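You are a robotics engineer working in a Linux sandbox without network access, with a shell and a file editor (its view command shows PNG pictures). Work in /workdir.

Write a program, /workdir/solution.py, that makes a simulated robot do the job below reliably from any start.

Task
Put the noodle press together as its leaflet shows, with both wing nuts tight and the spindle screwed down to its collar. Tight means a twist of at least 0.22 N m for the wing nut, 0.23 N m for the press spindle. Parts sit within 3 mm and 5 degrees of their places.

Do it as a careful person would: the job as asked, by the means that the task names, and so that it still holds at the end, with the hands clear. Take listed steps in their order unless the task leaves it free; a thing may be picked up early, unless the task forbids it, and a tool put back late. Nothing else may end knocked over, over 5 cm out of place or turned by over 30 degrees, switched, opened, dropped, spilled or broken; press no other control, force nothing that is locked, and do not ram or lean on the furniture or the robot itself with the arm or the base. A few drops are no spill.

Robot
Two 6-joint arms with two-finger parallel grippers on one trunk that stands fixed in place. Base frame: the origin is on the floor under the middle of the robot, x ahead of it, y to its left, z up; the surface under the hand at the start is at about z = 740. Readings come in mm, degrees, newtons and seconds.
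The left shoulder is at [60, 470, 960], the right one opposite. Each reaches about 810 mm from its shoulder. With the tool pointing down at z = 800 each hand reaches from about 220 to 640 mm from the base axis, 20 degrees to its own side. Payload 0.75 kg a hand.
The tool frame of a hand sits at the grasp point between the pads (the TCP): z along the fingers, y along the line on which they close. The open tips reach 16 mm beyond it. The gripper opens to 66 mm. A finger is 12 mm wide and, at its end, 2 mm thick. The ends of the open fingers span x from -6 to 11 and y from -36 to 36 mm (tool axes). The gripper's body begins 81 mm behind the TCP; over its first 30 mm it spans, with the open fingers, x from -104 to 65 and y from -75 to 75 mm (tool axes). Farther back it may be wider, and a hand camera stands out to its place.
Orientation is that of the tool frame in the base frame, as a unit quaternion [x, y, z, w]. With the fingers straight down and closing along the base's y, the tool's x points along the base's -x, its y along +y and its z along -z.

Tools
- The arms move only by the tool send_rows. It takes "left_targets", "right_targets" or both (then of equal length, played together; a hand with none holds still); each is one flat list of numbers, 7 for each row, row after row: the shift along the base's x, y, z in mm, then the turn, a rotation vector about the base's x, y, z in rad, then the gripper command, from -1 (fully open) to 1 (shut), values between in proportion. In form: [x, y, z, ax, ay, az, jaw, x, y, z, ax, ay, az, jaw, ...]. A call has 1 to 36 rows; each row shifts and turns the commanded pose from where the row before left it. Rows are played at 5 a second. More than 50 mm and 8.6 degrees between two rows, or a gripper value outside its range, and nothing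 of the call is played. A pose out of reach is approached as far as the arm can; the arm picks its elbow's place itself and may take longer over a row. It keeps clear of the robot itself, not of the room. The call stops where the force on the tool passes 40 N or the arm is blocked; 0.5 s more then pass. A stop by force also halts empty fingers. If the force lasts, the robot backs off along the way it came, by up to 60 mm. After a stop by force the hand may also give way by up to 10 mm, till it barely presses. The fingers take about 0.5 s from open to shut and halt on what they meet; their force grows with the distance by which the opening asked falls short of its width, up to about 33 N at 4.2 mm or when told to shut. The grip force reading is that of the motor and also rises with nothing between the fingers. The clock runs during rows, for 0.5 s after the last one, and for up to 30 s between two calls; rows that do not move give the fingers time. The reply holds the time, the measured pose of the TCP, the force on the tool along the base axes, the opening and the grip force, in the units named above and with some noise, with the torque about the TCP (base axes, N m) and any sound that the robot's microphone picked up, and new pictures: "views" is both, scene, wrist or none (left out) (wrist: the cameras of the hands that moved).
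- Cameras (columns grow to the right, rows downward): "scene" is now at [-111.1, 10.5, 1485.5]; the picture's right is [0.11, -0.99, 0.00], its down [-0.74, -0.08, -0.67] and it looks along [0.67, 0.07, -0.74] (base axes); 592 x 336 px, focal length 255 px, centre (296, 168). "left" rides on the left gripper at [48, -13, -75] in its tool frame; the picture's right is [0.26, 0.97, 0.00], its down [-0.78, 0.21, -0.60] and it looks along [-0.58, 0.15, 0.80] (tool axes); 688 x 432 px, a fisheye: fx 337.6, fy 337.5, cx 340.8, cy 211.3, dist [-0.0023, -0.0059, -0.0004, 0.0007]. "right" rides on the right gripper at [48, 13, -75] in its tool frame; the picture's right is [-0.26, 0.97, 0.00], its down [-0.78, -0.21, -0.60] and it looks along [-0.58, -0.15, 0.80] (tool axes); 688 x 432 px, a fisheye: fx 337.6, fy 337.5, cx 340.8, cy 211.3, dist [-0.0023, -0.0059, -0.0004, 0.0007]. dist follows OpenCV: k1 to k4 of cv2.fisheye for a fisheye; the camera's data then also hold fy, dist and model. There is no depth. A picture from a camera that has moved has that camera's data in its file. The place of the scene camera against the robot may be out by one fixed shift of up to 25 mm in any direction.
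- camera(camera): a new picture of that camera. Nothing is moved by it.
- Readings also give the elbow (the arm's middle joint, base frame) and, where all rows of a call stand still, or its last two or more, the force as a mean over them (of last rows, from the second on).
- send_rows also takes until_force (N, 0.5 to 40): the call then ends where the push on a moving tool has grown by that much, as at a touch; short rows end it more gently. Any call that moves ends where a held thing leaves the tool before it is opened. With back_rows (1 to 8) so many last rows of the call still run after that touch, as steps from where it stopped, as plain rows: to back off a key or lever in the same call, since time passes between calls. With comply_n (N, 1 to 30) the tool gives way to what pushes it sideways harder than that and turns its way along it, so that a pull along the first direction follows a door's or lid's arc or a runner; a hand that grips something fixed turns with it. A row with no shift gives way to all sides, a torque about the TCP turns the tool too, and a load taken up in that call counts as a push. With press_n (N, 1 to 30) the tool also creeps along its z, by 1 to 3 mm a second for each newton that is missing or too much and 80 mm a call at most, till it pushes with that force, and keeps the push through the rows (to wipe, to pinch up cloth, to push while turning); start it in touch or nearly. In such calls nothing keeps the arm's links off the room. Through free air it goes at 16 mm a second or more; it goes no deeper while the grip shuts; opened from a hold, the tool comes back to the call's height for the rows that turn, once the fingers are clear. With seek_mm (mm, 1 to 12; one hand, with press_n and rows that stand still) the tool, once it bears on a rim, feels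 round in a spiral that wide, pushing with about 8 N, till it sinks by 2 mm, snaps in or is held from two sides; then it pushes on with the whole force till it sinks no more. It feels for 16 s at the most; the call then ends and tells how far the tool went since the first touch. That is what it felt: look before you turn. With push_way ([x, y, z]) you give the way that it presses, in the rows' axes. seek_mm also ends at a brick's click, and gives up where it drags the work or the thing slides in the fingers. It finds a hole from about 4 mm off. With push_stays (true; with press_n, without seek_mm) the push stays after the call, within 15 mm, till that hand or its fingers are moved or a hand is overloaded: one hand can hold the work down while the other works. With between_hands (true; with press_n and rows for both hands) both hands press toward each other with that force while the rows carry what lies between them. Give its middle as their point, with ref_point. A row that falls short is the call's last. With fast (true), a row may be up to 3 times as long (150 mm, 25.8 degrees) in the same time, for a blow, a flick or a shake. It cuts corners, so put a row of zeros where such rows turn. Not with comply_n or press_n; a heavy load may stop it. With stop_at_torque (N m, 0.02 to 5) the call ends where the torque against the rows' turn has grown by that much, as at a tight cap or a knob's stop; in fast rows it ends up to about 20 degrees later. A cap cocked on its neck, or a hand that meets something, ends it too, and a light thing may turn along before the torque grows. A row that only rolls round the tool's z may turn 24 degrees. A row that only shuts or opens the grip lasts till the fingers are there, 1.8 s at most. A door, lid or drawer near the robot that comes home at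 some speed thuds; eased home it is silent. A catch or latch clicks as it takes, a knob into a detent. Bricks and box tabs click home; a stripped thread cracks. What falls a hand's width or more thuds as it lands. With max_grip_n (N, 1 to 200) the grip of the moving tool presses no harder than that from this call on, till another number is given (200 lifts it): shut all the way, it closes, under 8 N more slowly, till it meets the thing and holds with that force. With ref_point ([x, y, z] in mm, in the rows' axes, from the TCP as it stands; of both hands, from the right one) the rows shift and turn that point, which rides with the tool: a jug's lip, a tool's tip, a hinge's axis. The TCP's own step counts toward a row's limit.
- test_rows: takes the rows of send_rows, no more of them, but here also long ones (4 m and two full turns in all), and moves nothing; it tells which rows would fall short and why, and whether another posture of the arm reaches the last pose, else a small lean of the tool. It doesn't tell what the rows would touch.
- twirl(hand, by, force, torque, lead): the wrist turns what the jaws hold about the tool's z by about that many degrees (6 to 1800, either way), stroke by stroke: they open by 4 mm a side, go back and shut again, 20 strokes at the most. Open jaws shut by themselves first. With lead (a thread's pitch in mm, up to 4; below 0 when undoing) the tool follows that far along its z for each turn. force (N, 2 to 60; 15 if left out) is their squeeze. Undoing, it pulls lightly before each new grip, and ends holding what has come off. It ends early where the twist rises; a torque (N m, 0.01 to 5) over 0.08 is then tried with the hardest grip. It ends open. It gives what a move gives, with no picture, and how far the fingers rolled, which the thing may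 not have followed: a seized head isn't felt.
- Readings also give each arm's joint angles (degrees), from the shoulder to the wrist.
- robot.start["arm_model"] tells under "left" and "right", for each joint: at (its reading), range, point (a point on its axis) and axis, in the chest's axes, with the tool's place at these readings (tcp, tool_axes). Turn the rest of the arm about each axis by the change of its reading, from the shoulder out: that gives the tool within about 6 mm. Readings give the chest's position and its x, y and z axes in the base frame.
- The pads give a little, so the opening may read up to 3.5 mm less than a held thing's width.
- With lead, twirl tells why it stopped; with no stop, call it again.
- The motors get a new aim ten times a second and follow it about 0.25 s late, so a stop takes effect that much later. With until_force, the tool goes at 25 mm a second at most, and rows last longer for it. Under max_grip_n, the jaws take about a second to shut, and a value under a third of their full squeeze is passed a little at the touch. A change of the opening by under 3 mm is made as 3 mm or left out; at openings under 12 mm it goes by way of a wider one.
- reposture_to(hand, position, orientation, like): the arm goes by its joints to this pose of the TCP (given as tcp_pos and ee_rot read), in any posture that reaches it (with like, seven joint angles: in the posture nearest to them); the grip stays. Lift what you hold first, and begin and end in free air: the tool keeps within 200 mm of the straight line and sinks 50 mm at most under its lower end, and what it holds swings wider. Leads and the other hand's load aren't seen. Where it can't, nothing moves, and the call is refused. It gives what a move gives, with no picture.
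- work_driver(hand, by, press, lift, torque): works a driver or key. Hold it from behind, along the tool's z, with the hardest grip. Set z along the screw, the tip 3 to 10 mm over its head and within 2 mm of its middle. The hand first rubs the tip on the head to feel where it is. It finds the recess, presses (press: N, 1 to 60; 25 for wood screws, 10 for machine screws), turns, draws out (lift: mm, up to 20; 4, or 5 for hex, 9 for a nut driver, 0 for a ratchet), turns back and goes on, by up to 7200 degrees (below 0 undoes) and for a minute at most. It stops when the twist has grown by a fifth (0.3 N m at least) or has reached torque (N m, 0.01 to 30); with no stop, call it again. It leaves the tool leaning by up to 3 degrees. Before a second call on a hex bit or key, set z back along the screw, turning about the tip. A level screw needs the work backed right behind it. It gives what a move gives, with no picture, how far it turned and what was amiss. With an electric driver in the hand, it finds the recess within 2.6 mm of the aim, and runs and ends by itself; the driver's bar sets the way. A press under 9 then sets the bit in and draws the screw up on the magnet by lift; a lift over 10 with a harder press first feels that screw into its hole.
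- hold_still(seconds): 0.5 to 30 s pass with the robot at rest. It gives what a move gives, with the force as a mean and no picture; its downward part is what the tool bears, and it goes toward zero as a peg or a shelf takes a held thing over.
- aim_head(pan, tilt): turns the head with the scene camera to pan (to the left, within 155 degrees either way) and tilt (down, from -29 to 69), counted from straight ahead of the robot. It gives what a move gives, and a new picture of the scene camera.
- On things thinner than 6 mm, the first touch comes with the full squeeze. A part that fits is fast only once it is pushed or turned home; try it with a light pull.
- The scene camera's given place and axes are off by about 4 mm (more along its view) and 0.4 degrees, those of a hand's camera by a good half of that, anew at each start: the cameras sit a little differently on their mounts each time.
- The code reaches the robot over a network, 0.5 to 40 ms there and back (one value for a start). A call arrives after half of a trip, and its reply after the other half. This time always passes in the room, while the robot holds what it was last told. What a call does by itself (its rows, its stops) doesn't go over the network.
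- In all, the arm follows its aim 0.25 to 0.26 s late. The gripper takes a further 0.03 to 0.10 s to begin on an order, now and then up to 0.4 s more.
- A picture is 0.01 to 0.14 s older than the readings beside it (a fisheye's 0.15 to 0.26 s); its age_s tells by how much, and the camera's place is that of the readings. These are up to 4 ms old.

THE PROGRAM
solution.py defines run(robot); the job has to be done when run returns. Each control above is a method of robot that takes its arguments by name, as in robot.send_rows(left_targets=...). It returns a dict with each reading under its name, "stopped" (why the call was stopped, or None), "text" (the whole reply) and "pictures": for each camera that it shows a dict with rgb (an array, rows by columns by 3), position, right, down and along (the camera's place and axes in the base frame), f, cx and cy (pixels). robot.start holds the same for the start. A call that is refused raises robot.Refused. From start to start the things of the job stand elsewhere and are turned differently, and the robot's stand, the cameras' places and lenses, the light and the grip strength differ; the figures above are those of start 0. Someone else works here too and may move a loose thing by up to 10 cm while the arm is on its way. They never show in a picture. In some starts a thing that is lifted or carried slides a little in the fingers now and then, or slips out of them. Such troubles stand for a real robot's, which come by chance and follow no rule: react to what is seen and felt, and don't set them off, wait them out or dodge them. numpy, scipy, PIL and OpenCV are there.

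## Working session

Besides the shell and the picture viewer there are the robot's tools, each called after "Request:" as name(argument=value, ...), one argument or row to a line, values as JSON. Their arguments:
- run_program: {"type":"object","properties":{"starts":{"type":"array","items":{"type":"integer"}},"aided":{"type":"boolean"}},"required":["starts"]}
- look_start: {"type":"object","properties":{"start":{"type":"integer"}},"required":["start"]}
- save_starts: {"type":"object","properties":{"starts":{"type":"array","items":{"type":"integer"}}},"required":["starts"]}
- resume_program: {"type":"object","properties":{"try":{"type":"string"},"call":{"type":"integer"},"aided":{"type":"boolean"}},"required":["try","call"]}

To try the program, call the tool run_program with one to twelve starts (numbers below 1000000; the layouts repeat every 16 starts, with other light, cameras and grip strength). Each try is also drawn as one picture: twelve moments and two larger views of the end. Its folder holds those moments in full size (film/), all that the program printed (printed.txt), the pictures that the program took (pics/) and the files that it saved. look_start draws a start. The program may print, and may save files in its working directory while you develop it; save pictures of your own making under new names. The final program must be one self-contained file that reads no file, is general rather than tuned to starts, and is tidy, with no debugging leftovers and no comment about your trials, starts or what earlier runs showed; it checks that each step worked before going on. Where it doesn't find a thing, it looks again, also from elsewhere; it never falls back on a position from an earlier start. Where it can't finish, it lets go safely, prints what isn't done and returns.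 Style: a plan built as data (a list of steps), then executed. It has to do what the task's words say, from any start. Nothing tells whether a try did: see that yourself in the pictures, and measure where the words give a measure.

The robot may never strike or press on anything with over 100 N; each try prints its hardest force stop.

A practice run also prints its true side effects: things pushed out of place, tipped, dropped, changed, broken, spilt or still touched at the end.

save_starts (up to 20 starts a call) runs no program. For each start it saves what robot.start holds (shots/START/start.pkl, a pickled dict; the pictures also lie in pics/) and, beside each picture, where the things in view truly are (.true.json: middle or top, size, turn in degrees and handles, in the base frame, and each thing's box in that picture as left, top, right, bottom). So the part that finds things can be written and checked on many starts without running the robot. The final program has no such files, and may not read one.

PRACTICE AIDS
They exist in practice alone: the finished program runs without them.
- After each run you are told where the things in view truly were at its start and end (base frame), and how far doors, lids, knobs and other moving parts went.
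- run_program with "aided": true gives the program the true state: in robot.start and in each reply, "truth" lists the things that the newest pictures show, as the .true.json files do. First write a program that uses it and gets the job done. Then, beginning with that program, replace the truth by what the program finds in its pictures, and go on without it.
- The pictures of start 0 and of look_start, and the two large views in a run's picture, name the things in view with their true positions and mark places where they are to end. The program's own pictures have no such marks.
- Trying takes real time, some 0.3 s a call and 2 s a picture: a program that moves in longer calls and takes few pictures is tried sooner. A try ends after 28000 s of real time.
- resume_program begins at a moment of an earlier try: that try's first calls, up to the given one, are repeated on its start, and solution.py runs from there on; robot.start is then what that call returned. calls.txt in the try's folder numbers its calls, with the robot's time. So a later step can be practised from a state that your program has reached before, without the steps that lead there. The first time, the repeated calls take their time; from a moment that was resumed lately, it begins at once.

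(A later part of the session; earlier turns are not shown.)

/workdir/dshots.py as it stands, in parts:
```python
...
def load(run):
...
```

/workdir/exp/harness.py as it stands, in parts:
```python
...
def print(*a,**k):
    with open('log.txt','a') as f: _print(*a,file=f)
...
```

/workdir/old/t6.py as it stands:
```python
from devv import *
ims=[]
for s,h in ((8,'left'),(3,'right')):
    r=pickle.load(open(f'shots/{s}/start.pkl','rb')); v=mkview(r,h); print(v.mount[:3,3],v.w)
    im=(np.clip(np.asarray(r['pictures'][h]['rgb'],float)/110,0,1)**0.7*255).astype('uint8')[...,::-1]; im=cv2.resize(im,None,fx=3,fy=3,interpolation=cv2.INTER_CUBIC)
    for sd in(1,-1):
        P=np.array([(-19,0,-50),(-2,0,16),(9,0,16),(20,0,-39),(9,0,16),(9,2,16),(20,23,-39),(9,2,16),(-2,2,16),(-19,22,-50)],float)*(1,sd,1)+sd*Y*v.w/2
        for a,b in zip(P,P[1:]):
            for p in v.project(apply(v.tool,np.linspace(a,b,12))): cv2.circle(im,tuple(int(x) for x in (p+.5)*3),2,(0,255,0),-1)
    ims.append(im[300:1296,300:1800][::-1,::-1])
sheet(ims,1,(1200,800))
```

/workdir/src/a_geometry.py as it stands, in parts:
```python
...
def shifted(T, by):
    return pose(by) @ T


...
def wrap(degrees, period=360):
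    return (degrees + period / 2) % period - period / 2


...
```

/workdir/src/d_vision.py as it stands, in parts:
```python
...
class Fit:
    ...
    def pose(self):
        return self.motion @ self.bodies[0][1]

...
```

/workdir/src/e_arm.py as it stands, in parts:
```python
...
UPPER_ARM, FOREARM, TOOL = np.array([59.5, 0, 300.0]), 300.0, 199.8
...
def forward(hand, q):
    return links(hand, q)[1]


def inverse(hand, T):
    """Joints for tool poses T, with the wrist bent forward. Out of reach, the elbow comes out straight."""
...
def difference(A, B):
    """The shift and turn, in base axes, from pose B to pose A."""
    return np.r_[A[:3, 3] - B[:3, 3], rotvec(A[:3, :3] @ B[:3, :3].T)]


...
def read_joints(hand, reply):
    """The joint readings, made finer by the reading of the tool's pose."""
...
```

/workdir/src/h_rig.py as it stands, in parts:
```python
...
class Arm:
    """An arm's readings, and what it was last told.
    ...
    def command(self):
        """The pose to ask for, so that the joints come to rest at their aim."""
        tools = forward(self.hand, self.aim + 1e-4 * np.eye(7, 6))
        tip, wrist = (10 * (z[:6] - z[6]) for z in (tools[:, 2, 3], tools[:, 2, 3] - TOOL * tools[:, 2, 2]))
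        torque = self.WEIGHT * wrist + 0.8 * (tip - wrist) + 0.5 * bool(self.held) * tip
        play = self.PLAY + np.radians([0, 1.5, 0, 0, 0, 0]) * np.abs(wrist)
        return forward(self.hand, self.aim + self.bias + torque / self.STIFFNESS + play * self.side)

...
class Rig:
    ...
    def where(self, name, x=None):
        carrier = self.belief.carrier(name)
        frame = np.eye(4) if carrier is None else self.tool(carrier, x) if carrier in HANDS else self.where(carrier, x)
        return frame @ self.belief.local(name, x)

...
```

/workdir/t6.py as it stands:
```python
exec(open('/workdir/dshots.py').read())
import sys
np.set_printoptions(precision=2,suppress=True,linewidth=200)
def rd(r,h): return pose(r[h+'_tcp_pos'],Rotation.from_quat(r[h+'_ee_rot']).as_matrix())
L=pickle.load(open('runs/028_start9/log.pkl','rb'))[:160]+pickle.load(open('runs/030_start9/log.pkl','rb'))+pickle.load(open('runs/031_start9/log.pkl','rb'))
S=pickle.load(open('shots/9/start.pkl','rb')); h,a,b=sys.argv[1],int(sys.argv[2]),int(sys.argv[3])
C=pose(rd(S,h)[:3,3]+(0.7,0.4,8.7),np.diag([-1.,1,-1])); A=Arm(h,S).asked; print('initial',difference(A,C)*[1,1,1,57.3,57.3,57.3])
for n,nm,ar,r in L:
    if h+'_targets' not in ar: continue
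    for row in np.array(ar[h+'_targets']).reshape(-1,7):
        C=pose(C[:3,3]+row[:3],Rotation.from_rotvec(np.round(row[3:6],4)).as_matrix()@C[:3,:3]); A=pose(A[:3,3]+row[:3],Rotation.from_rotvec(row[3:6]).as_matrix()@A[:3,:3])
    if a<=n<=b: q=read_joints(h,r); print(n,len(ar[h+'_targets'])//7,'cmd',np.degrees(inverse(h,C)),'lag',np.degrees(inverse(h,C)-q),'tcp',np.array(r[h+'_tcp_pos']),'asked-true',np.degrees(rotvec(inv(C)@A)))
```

```bash
cd /workdir
sed -i 's/runs\/031_start9/runs\/032_start9/' t6.py; python3 t6.py right 266 331 | cut -c1-150 | awk '$2>2'; python3 t6.py left 380 440 | cut -c1-150 | awk '$2>2'
```

```text
initial [ 0.21  0.72  3.3   0.   -0.    0.  ]
266 4 cmd [  41.81   29.69   59.24   -2.41   84.52 -153.08] lag [ 0.22 -1.91 -0.15  0.18 -0.09  0.02] tcp [ 457.3 -129.4  980.2] asked-true [0.08 0.05
268 36 cmd [ 41.52  30.55  58.77  -2.23  84.58 125.82] lag [-0.09 -1.07 -0.64 -0.11 -0.32  0.8 ] tcp [ 455.3 -128.8  979.8] asked-true [0.08 0.05 0.  
270 32 cmd [  41.52   30.55   58.77   -2.23   84.58 -124.98] lag [-0.06 -1.08 -0.64  0.15 -0.12 -0.  ] tcp [ 456.6 -129.2  979.8] asked-true [0.08 0.0
272 32 cmd [ 41.52  30.55  58.77  -2.23  84.58 125.82] lag [ 0.1  -0.82 -0.84  0.17  0.18  0.89] tcp [ 457.6 -130.3  981.1] asked-true [0.08 0.05 0.  
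274 32 cmd [  41.52   30.55   58.77   -2.24   84.58 -124.98] lag [ 0.12 -0.83 -0.49  0.34  0.1   0.09] tcp [ 459.  -130.1  983. ] asked-true [0.08 0.0
275 5 cmd [  41.81   31.6    58.64   -1.83   84.55 -125.05] lag [ 0.29 -0.56 -0.59  0.06 -0.2   0.13] tcp [ 456.1 -128.   975.8] asked-true [0.08 0.05
277 32 cmd [ 41.53  30.75  58.65  -2.01  84.5  125.94] lag [ 0.23 -1.38 -0.68  0.01 -0.04  0.82] tcp [ 458.1 -129.5  975.6] asked-true [0.08 0.05 0.  
279 32 cmd [  41.53   30.75   58.65   -2.01   84.5  -124.86] lag [ 0.19 -1.38 -0.69  0.27 -0.25 -0.04] tcp [ 457.9 -130.5  975.5] asked-true [0.08 0.0
280 5 cmd [  41.88   29.55   59.24   -2.63   84.13 -124.68] lag [ 0.26 -1.96 -0.08  0.07  0.01  0.49] tcp [ 458.6 -128.2  981.5] asked-true [0.08 0.05
282 32 cmd [ 41.59  30.4   58.79  -2.45  84.17 126.28] lag [ 0.18 -1.02 -0.95  0.23  0.22  0.97] tcp [ 459.2 -130.3  980. ] asked-true [0.08 0.05 0.  
284 32 cmd [  41.59   30.4    58.79   -2.46   84.17 -124.51] lag [ 0.19 -1.02 -0.64  0.21 -0.34  0.28] tcp [ 458.6 -130.9  981.6] asked-true [0.08 0.0
285 5 cmd [  41.86   31.59   59.33   -1.92   84.36 -124.31] lag [ 0.22 -0.31 -0.47  0.46  0.04  0.59] tcp [ 456.2 -128.8  975.3] asked-true [0.08 0.05
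287 32 cmd [ 41.57  30.72  58.92  -2.1   84.39 126.4 ] lag [ 0.17 -1.21 -0.88  0.2   0.2   1.09] tcp [ 457.8 -129.9  974.9] asked-true [0.08 0.05 0.  
289 32 cmd [  41.57   30.72   58.92   -2.1    84.39 -124.4 ] lag [ 0.19 -1.2  -0.66  0.28 -0.18 -0.13] tcp [ 457.7 -130.5  976.2] asked-true [0.08 0.0
291 32 cmd [ 41.57  30.72  58.92  -2.1   84.39 126.4 ] lag [ 0.21 -0.89 -0.97  0.2   0.18  0.65] tcp [ 457.7 -130.5  977.4] asked-true [0.08 0.05 0.  
293 32 cmd [  41.57   30.72   58.92   -2.1    84.4  -124.4 ] lag [ 0.15 -0.88 -0.66  0.28 -0.07  0.07] tcp [ 457.6 -130.1  979.1] asked-true [0.08 0.0
294 5 cmd [  41.83   31.5    59.23   -2.11   84.11 -123.88] lag [ 0.31 -0.39 -0.29  0.22 -0.21  0.6 ] tcp [ 457.5 -128.9  976.8] asked-true [0.08 0.05
296 32 cmd [ 41.54  30.64  58.83  -2.1   84.14 126.4 ] lag [ 0.25 -1.14 -0.65  0.11 -0.06  0.78] tcp [ 459.1 -129.8  978.1] asked-true [0.08 0.05 0.  
298 32 cmd [  41.54   30.64   58.83   -2.1    84.14 -124.4 ] lag [ 0.15 -1.1  -0.45  0.2  -0.18  0.09] tcp [ 458.9 -129.2  979.7] asked-true [0.08 0.0
299 5 cmd [  41.91   31.45   59.52   -2.08   83.74 -123.89] lag [ 0.34 -0.35 -0.46  0.22  0.25  0.32] tcp [ 458.1 -127.6  975.4] asked-true [0.08 0.05
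301 32 cmd [ 41.61  30.59  59.09  -2.08  83.79 126.12] lag [ 0.37 -1.22 -0.69  0.34 -0.28  1.  ] tcp [ 459.3 -130.9  976.2] asked-true [0.08 0.05 0.  
303 32 cmd [  41.61   30.59   59.08   -2.08   83.8  -124.68] lag [ 0.18 -1.18 -0.33  0.3  -0.13 -0.01] tcp [ 459.3 -128.4  978.6] asked-true [0.08 0.0
304 5 cmd [  41.93   31.5    59.42   -2.17   84.12 -124.35] lag [ 0.14 -0.59 -0.38  0.33 -0.39  0.36] tcp [ 455.1 -128.5  973.5] asked-true [0.08 0.05
306 29 cmd [ 41.64  30.63  59.02  -2.17  84.15 -37.33] lag [-0.14 -1.48 -0.35  0.03  0.18  0.83] tcp [ 457.1 -125.4  975.7] asked-true [0.08 0.05 0.  
307 28 cmd [41.64 30.63 59.02 -2.17 84.15 45.9 ] lag [ 0.25 -1.43 -0.66  0.04  0.36  0.8 ] tcp [ 459.  -128.6  974.6] asked-true [0.08 0.05 0.  ]
308 28 cmd [ 41.64  30.63  59.02  -2.17  84.15 126.16] lag [ 0.22 -1.39 -0.8   0.24 -0.08  0.54] tcp [ 457.7 -130.1  974.1] asked-true [0.08 0.05 0.  
310 32 cmd [  41.64   30.63   59.02   -2.17   84.15 -124.63] lag [ 0.19 -1.27 -0.51  0.22 -0.37 -0.35] tcp [ 457.5 -130.   976.7] asked-true [0.08 0.0
311 4 cmd [  41.73   29.56   59.67   -1.82   83.34 -123.93] lag [ 0.24 -1.82 -0.3   0.38 -0.16  0.17] tcp [ 458.2 -127.9  979.2] asked-true [0.08 0.05
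313 29 cmd [ 41.43  30.4   59.25  -2.    83.37 -37.14] lag [-0.08 -0.98 -0.42 -0.11 -0.2   0.75] tcp [ 458.  -126.4  980.8] asked-true [0.08 0.05 0.  
314 28 cmd [41.43 30.4  59.25 -2.   83.36 45.89] lag [ 0.24 -0.99 -0.64 -0.18  0.27  0.58] tcp [ 460.3 -127.9  979.6] asked-true [0.08 0.05 0.  ]
315 28 cmd [ 41.43  30.4   59.25  -2.    83.36 125.96] lag [ 0.26 -0.99 -1.14  0.39  0.05  0.18] tcp [ 459.9 -131.3  976.9] asked-true [0.08 0.05 0.  
317 32 cmd [  41.44   30.4    59.25   -2.     83.37 -124.84] lag [ 0.17 -0.99 -0.06  0.2  -0.76 -0.03] tcp [ 459.7 -129.5  982.6] asked-true [0.08 0.0
318 7 cmd [  41.83   31.75   59.79   -2.31   83.47 -124.64] lag [ 0.23 -0.69  0.39  0.27 -0.46  0.05] tcp [ 459.  -127.7  972.7] asked-true [0.08 0.05
320 29 cmd [ 41.54  30.87  59.37  -2.13  83.51 -37.64] lag [-0.07 -1.54 -0.4  -0.15 -0.05  0.46] tcp [ 457.7 -126.1  970.7] asked-true [0.08 0.05 0.  
321 28 cmd [41.53 30.88 59.37 -2.13 83.51 45.59] lag [ 0.15 -1.4  -0.72  0.04  0.23  0.55] tcp [ 459.1 -128.3  970.4] asked-true [0.08 0.05 0.  ]
322 28 cmd [ 41.53  30.88  59.37  -2.13  83.51 125.85] lag [ 0.1  -1.24 -1.19  0.46  0.37  0.2 ] tcp [ 458.7 -129.9  969.4] asked-true [0.08 0.05 0.  
324 32 cmd [  41.54   30.88   59.36   -2.13   83.52 -124.95] lag [ 0.12 -1.23 -0.06  0.13 -0.32 -0.59] tcp [ 459.5 -128.   975.5] asked-true [0.08 0.0
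325 5 cmd [  41.83   29.46   60.66   -2.06   83.04 -124.32] lag [ 0.39 -2.29  0.42 -0.08 -0.78  0.09] tcp [ 456.5 -129.1  974.2] asked-true [0.08 0.05
327 29 cmd [ 41.54  30.3   60.22  -1.88  83.08 -37.41] lag [ 0.05 -1.43 -0.41 -0.39 -0.    0.84] tcp [ 455.9 -126.8  972.3] asked-true [0.08 0.05 0.  
328 28 cmd [41.53 30.3  60.22 -1.88 83.08 45.72] lag [ 0.27 -1.   -1.48 -0.03  1.18  0.26] tcp [ 458.1 -129.1  970.8] asked-true [0.08 0.05 0.  ]
329 28 cmd [ 41.53  30.3   60.22  -1.88  83.08 125.88] lag [-0.04 -0.88 -1.68  0.35  0.77 31.4 ] tcp [ 455.5 -129.5  970.7] asked-true [0.08 0.05 0.  
initial [-1.18  0.62  1.99  0.   -0.    0.  ]
380 23 cmd [-48.36  39.76  44.11  -3.18  75.56 124.89] lag [-0.03 -0.81 -0.46  0.45 -1.11  0.01] tcp [450.7  12.4 985.2] asked-true [-0.07 -0.08  0.03
382 32 cmd [ -48.36   39.76   44.1    -3.18   75.56 -125.91] lag [-0.05 -0.85 -0.01 -0.08 -1.16 -0.72] tcp [453.1  12.9 987.5] asked-true [-0.07 -0.08
383 5 cmd [ -48.08   40.89   44.34   -2.77   75.66 -126.11] lag [ 0.13 -0.5  -0.63  0.11 -0.31 -0.6 ] tcp [454.6  13.9 974.6] asked-true [-0.07 -0.08 
385 32 cmd [-48.37  39.97  43.94  -2.95  75.68 125.21] lag [ 0.08 -1.04 -0.57  0.4  -0.85 -0.09] tcp [451.1  11.6 981.1] asked-true [-0.07 -0.08  0.03
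387 32 cmd [ -48.37   39.97   43.93   -2.96   75.69 -125.59] lag [ 0.01 -1.04 -0.18 -0.17 -0.7  -0.85] tcp [454.1  12.2 983.5] asked-true [-0.07 -0.08
389 32 cmd [-48.37  39.97  43.93  -2.96  75.69 125.21] lag [ 0.09 -0.94 -0.35  0.47 -0.99  0.06] tcp [450.9  11.3 983.3] asked-true [-0.07 -0.08  0.03
391 32 cmd [ -48.37   39.97   43.93   -2.95   75.69 -125.59] lag [ 0.02 -0.96 -0.29 -0.14 -0.72 -0.75] tcp [453.7  12.4 983.7] asked-true [-0.07 -0.08
392 4 cmd [ -48.13   38.46   44.44   -3.12   75.39 -125.43] lag [ 0.26 -2.44  0.63 -0.31 -1.32 -0.61] tcp [453.8  12.2 986.3] asked-true [-0.07 -0.08 
394 32 cmd [-48.42  39.36  43.98  -2.94  75.45 125.19] lag [ 0.67 -0.76 -0.92  0.96 -0.63 -0.43] tcp [444.6   6.1 988.5] asked-true [-0.07 -0.08  0.03
396 32 cmd [ -48.42   39.36   43.98   -2.94   75.45 -125.61] lag [-0.04 -0.82 -0.   -0.09 -0.77 -0.72] tcp [454.3  11.6 993.5] asked-true [-0.07 -0.08
397 8 cmd [ -48.01   40.13   45.73   -2.98   74.31 -125.51] lag [ 0.06 -0.39 -0.18 -0.09 -0.59 -0.6 ] tcp [456.1  14.5 979. ] asked-true [-0.07 -0.08 
399 32 cmd [-48.3   39.25  45.26  -2.98  74.37 125.2 ] lag [ 0.28 -0.7   0.01  0.81 -1.59 -0.08] tcp [448.4  10.3 988.2] asked-true [-0.07 -0.08  0.03
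401 32 cmd [ -48.3    39.25   45.27   -2.98   74.36 -125.6 ] lag [-0.02 -0.84 -0.13 -0.2  -1.04 -0.69] tcp [454.4  13.5 986.3] asked-true [-0.07 -0.08
402 6 cmd [ -48.21   40.36   44.2    -3.11   75.01 -125.51] lag [ 0.05 -0.81 -0.06 -0.24 -0.96 -0.42] tcp [455.7  12.1 981.4] asked-true [-0.07 -0.08 
404 32 cmd [-48.49  39.48  44.65  -2.93  74.95 125.38] lag [ 0.03 -1.24 -0.56  0.44 -0.95 -0.33] tcp [450.4  11.1 980.4] asked-true [-0.07 -0.08  0.03
406 32 cmd [ -48.49   39.48   44.66   -2.93   74.94 -125.42] lag [ 0.01 -1.25 -0.18  0.08 -0.5  -0.99] tcp [453.2  10.2 983.1] asked-true [-0.07 -0.08
407 5 cmd [ -48.21   39.95   46.23   -2.77   74.3  -124.85] lag [ 0.28 -0.77 -0.18 -0.06 -0.78 -0.43] tcp [451.8  13.6 973.4] asked-true [-0.07 -0.08 
409 32 cmd [-48.5   39.03  45.83  -2.95  74.34 125.38] lag [-0.21 -1.31 -0.49  0.29 -0.77  0.08] tcp [452.1  13.7 978.1] asked-true [-0.07 -0.08  0.03
411 32 cmd [ -48.5    39.03   45.83   -2.95   74.33 -125.42] lag [-0.24 -1.31 -0.6   0.04 -0.48 -0.6 ] tcp [453.4  14.  977.7] asked-true [-0.07 -0.08
413 32 cmd [-48.5   39.03  45.83  -2.95  74.34 125.38] lag [ 0.19 -0.47 -0.7   0.78 -0.9   0.09] tcp [446.7  11.  985.6] asked-true [-0.07 -0.08  0.03
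415 32 cmd [ -48.5    39.03   45.84   -2.95   74.33 -125.42] lag [ 0.01 -0.87  0.14 -0.35 -1.27 -0.42] tcp [452.   13.5 986.1] asked-true [-0.07 -0.08
416 6 cmd [ -47.98   39.93   45.09   -3.26   74.3  -125.42] lag [ 0.14 -0.62  0.   -0.15 -0.71 -0.4 ] tcp [456.4  12.2 983.8] asked-true [-0.07 -0.08 
418 29 cmd [-48.27  39.03  45.12  -3.09  74.33 -38.31] lag [-0.11 -1.28 -0.68 -0.17 -0.16 -0.  ] tcp [456.4  12.7 982.4] asked-true [-0.07 -0.08  0.03
419 28 cmd [-48.27  39.03  45.12  -3.08  74.33  45.03] lag [ 0.   -0.65 -1.03  0.63  0.08 -0.25] tcp [453.2  10.4 987.2] asked-true [-0.07 -0.08  0.03
420 28 cmd [-48.27  39.03  45.12  -3.08  74.33 125.4 ] lag [ 0.37 -0.65 -0.77  0.73 -0.28 -0.19] tcp [449.5   8.  988.5] asked-true [-0.07 -0.08  0.03
422 32 cmd [ -48.27   39.04   45.11   -3.08   74.34 -125.41] lag [-0.2  -0.85 -0.19 -0.1  -1.06 -0.7 ] tcp [455.7  14.4 989. ] asked-true [-0.07 -0.08
423 7 cmd [ -48.7    40.09   46.27   -2.66   74.3  -125.11] lag [-0.52 -0.49 -0.32 -0.09 -0.8  -0.37] tcp [454.1  16.5 973.9] asked-true [-0.07 -0.08 
425 29 cmd [-48.41  39.19  45.84  -2.83  74.35 -38.09] lag [-0.31 -0.53 -1.57 -0.34  1.14  0.05] tcp [457.3  14.5 979.7] asked-true [-0.07 -0.08  0.03
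426 28 cmd [-48.41  39.19  45.85  -2.83  74.34  45.15] lag [ 0.   -0.28 -1.46  0.48  0.74 -0.45] tcp [452.   11.5 982.8] asked-true [-0.07 -0.08  0.03
427 28 cmd [-48.41  39.2   45.83  -2.83  74.35 125.43] lag [-0.03 -0.69 -0.48  0.79 -0.79 -0.37] tcp [450.2  12.4 983.1] asked-true [-0.07 -0.08  0.03
429 32 cmd [ -48.41   39.19   45.84   -2.84   74.34 -125.37] lag [-0.04 -0.96  0.23 -0.26 -1.14 -0.98] tcp [453.7  14.  984. ] asked-true [-0.07 -0.08
430 6 cmd [ -48.22   40.22   45.65   -3.28   74.04 -124.78] lag [ 0.14 -0.65  0.37 -0.3  -0.96 -0.35] tcp [454.6  11.1 979.2] asked-true [-0.07 -0.08 
432 29 cmd [-48.51  39.31  45.23  -3.11  74.08 -37.86] lag [-0.17 -1.57 -0.77 -0.43  0.06  0.15] tcp [456.3  11.2 975.7] asked-true [-0.07 -0.08  0.03
433 28 cmd [-48.51  39.31  45.23  -3.11  74.08  45.28] lag [-0.14 -1.33 -1.27  0.19  0.4  -0.11] tcp [454.3   9.9 975.5] asked-true [-0.07 -0.08  0.03
434 28 cmd [-48.51  39.3   45.24  -3.11  74.07 125.46] lag [-0.11 -1.19 -0.36  0.65 -1.15 -0.3 ] tcp [451.1  10.4 981.1] asked-true [-0.07 -0.08  0.03
436 32 cmd [ -48.51   39.31   45.23   -3.11   74.08 -125.34] lag [-0.11 -1.17  0.42 -0.13 -1.64 -0.71] tcp [453.4  11.7 985.6] asked-true [-0.07 -0.08
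437 7 cmd [ -48.13   40.02   46.51   -2.82   73.75 -124.99] lag [ 0.14 -0.66  0.21  0.07 -0.86 -0.38] tcp [454.3  13.3 975.2] asked-true [-0.07 -0.08 
439 29 cmd [-48.42  39.12  46.06  -3.01  73.8  -38.  ] lag [-0.14 -1.34 -0.73 -0.49  0.12  0.09] tcp [456.3  13.1 975.3] asked-true [-0.07 -0.08  0.03
440 28 cmd [-48.42  39.12  46.07  -3.    73.8   45.19] lag [ 0.05 -1.06 -1.43  0.01  0.19 -0.09] tcp [452.1  12.1 974. ] asked-true [-0.07 -0.08  0.03
```

```bash
cd /workdir && cat > t8.py <<'E'
exec(open('/workdir/dshots.py').read())
from scipy.optimize import least_squares
np.set_printoptions(precision=2,suppress=True,linewidth=200)
def rd(r,h): return pose(r[h+'_tcp_pos'],Rotation.from_quat(r[h+'_ee_rot']).as_matrix())
def sag(h,q):
    tools=forward(h,q+1e-4*np.eye(7,6)); return [10*(z[:6]-z[6]) for z in (tools[:,2,3],tools[:,2,3]-TOOL*tools[:,2,2])]
p=np.array([11.64,8.78,0.44,0,0,1.86,0.28,-0.16,0.44,0.15,0.08,0.3])
for run in sorted(glob.glob('runs/0[23]*_start*')):
  try: L=pickle.load(open(run+'/log.pkl','rb'))
  except Exception: continue
  for i,(n0,nm,ar0,r0) in enumerate(L):
    if not(r0['stopped'] or 'press_n' in ar0): continue
    h='left' if 'left_targets' in ar0 else 'right'
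    C=rd(r0,h); C0=C.copy(); rec=[]; qc=inverse(h,C); side=np.zeros(6)
    for n,nm,ar,r in L[i+1:]:
        if h+'_targets' not in ar: continue
        if r['stopped'] or 'press_n' in ar or 'out of reach' in r['text']: break
        for row in np.array(ar[h+'_targets']).reshape(-1,7):
            C=pose(C[:3,3]+row[:3],Rotation.from_rotvec(np.round(row[3:6],4)).as_matrix()@C[:3,:3]); q=inverse(h,C); side=np.where(np.abs(q-qc)>0.002,np.sign(q-qc),side); qc=np.where(np.abs(q-qc)>0.002,q,qc)
        if len(ar[h+'_targets'])>49 and np.abs(np.array(ar[h+'_targets']).reshape(-1,7)[:,:3].sum(0)).max()>15: q=read_joints(h,r); rec.append((C,q,side.copy(),r[h+'_grasp_force']>5,sag(h,q)))
    if len(rec)<4: continue
    def res(o):
        D_=pose(R=Rotation.from_rotvec(o[3:]).as_matrix()); Q=inverse(h,np.array([shifted(x[0]@D_,o[:3]*100) for x in rec])); R=[]
        for qc,(C,q,side,held,(tip,wrist)) in zip(Q,rec):
            tq=np.array([0,p[0],p[1],0,0,0])*wrist+p[2]*(tip-wrist)+0.5*held*tip
            R.append(np.degrees(wrap(qc-q-tq/Arm.STIFFNESS-(np.radians(p[6:12])+np.radians([0,p[5],0,0,0,0])*np.abs(wrist))*side,2*np.pi)))
        return np.ravel(R)
    o=least_squares(res,np.zeros(6),loss='soft_l1',f_scale=0.2,x_scale=0.01).x
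    a=Arm.__new__(Arm); a.hand=h; a.aim=a.q=read_joints(h,r0); a.side=a.bias=np.zeros(6); a.held=None; A=a.command()
    print(run[5:],n0,h,(r0['stopped'] or 'press')[-75:-45],len(rec),'shift',o[:3]*100,'rot',np.degrees(C0[:3,:3]@o[3:]),'| sag model',difference(A,C0)*[1,1,1,57.3,57.3,57.3])
E
python3 t8.py
```

```text
028_start7 80 right  13 shift [ 3.74 -3.89 18.04] rot [ 1.14 -1.13 -0.5 ] | sag model [ 0.72  0.71 23.33  1.65 -1.49  0.12]
032_start9 329 right torque grew by the amount aske 11 shift [ 0.91  1.07 12.14] rot [ 1.   -1.15  0.05] | sag model [ 1.29  1.05 16.18  1.32 -1.52 -0.03]
032_start9 447 left torque grew by the amount aske 11 shift [ 1.12 -1.76 15.19] rot [-1.34 -1.18  0.15] | sag model [ 0.6  -0.89 20.09 -1.64 -1.39 -0.04]
```

```bash
cd /workdir && ls && wc -l src/*.py exp/harness.py && cat mk.sh
```

```text
cl.py
close.pkl
crop.py
dev.py
devv.py
dshots.py
exp
jl.py
lay.py
lg.py
mk.sh
mont.py
old
ov.py
pics
runs
sag.py
shots
solution.py
src
start0
t1.py
t2.py
t3.py
t4.py
t5.py
t6.py
t7.py
t8.py
t9.py
tdet.py
tplan.py
why.py
   85 src/a_geometry.py
  173 src/b_shapes.py
  101 src/c_kit.py
  292 src/d_vision.py
   74 src/e_arm.py
  102 src/f_belief.py
  115 src/g_room.py
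  288 src/h_rig.py
  175 src/i_grasps.py
   19 src/j_layout.py
   77 src/j_search.py
  263 src/k_steps.py
   47 src/l_wrench.py
  138 exp/harness.py
 1949 total
#!/bin/sh
# mk.sh [exp file]: build solution.py from src (+ harness + experiment)
cd /workdir; if [ -n "$1" ]; then cat src/*.py exp/harness.py exp/$1.py > solution.py; else cat src/*.py > solution.py; fi; python3 -m py_compile solution.py && rm -rf __pycache__
```

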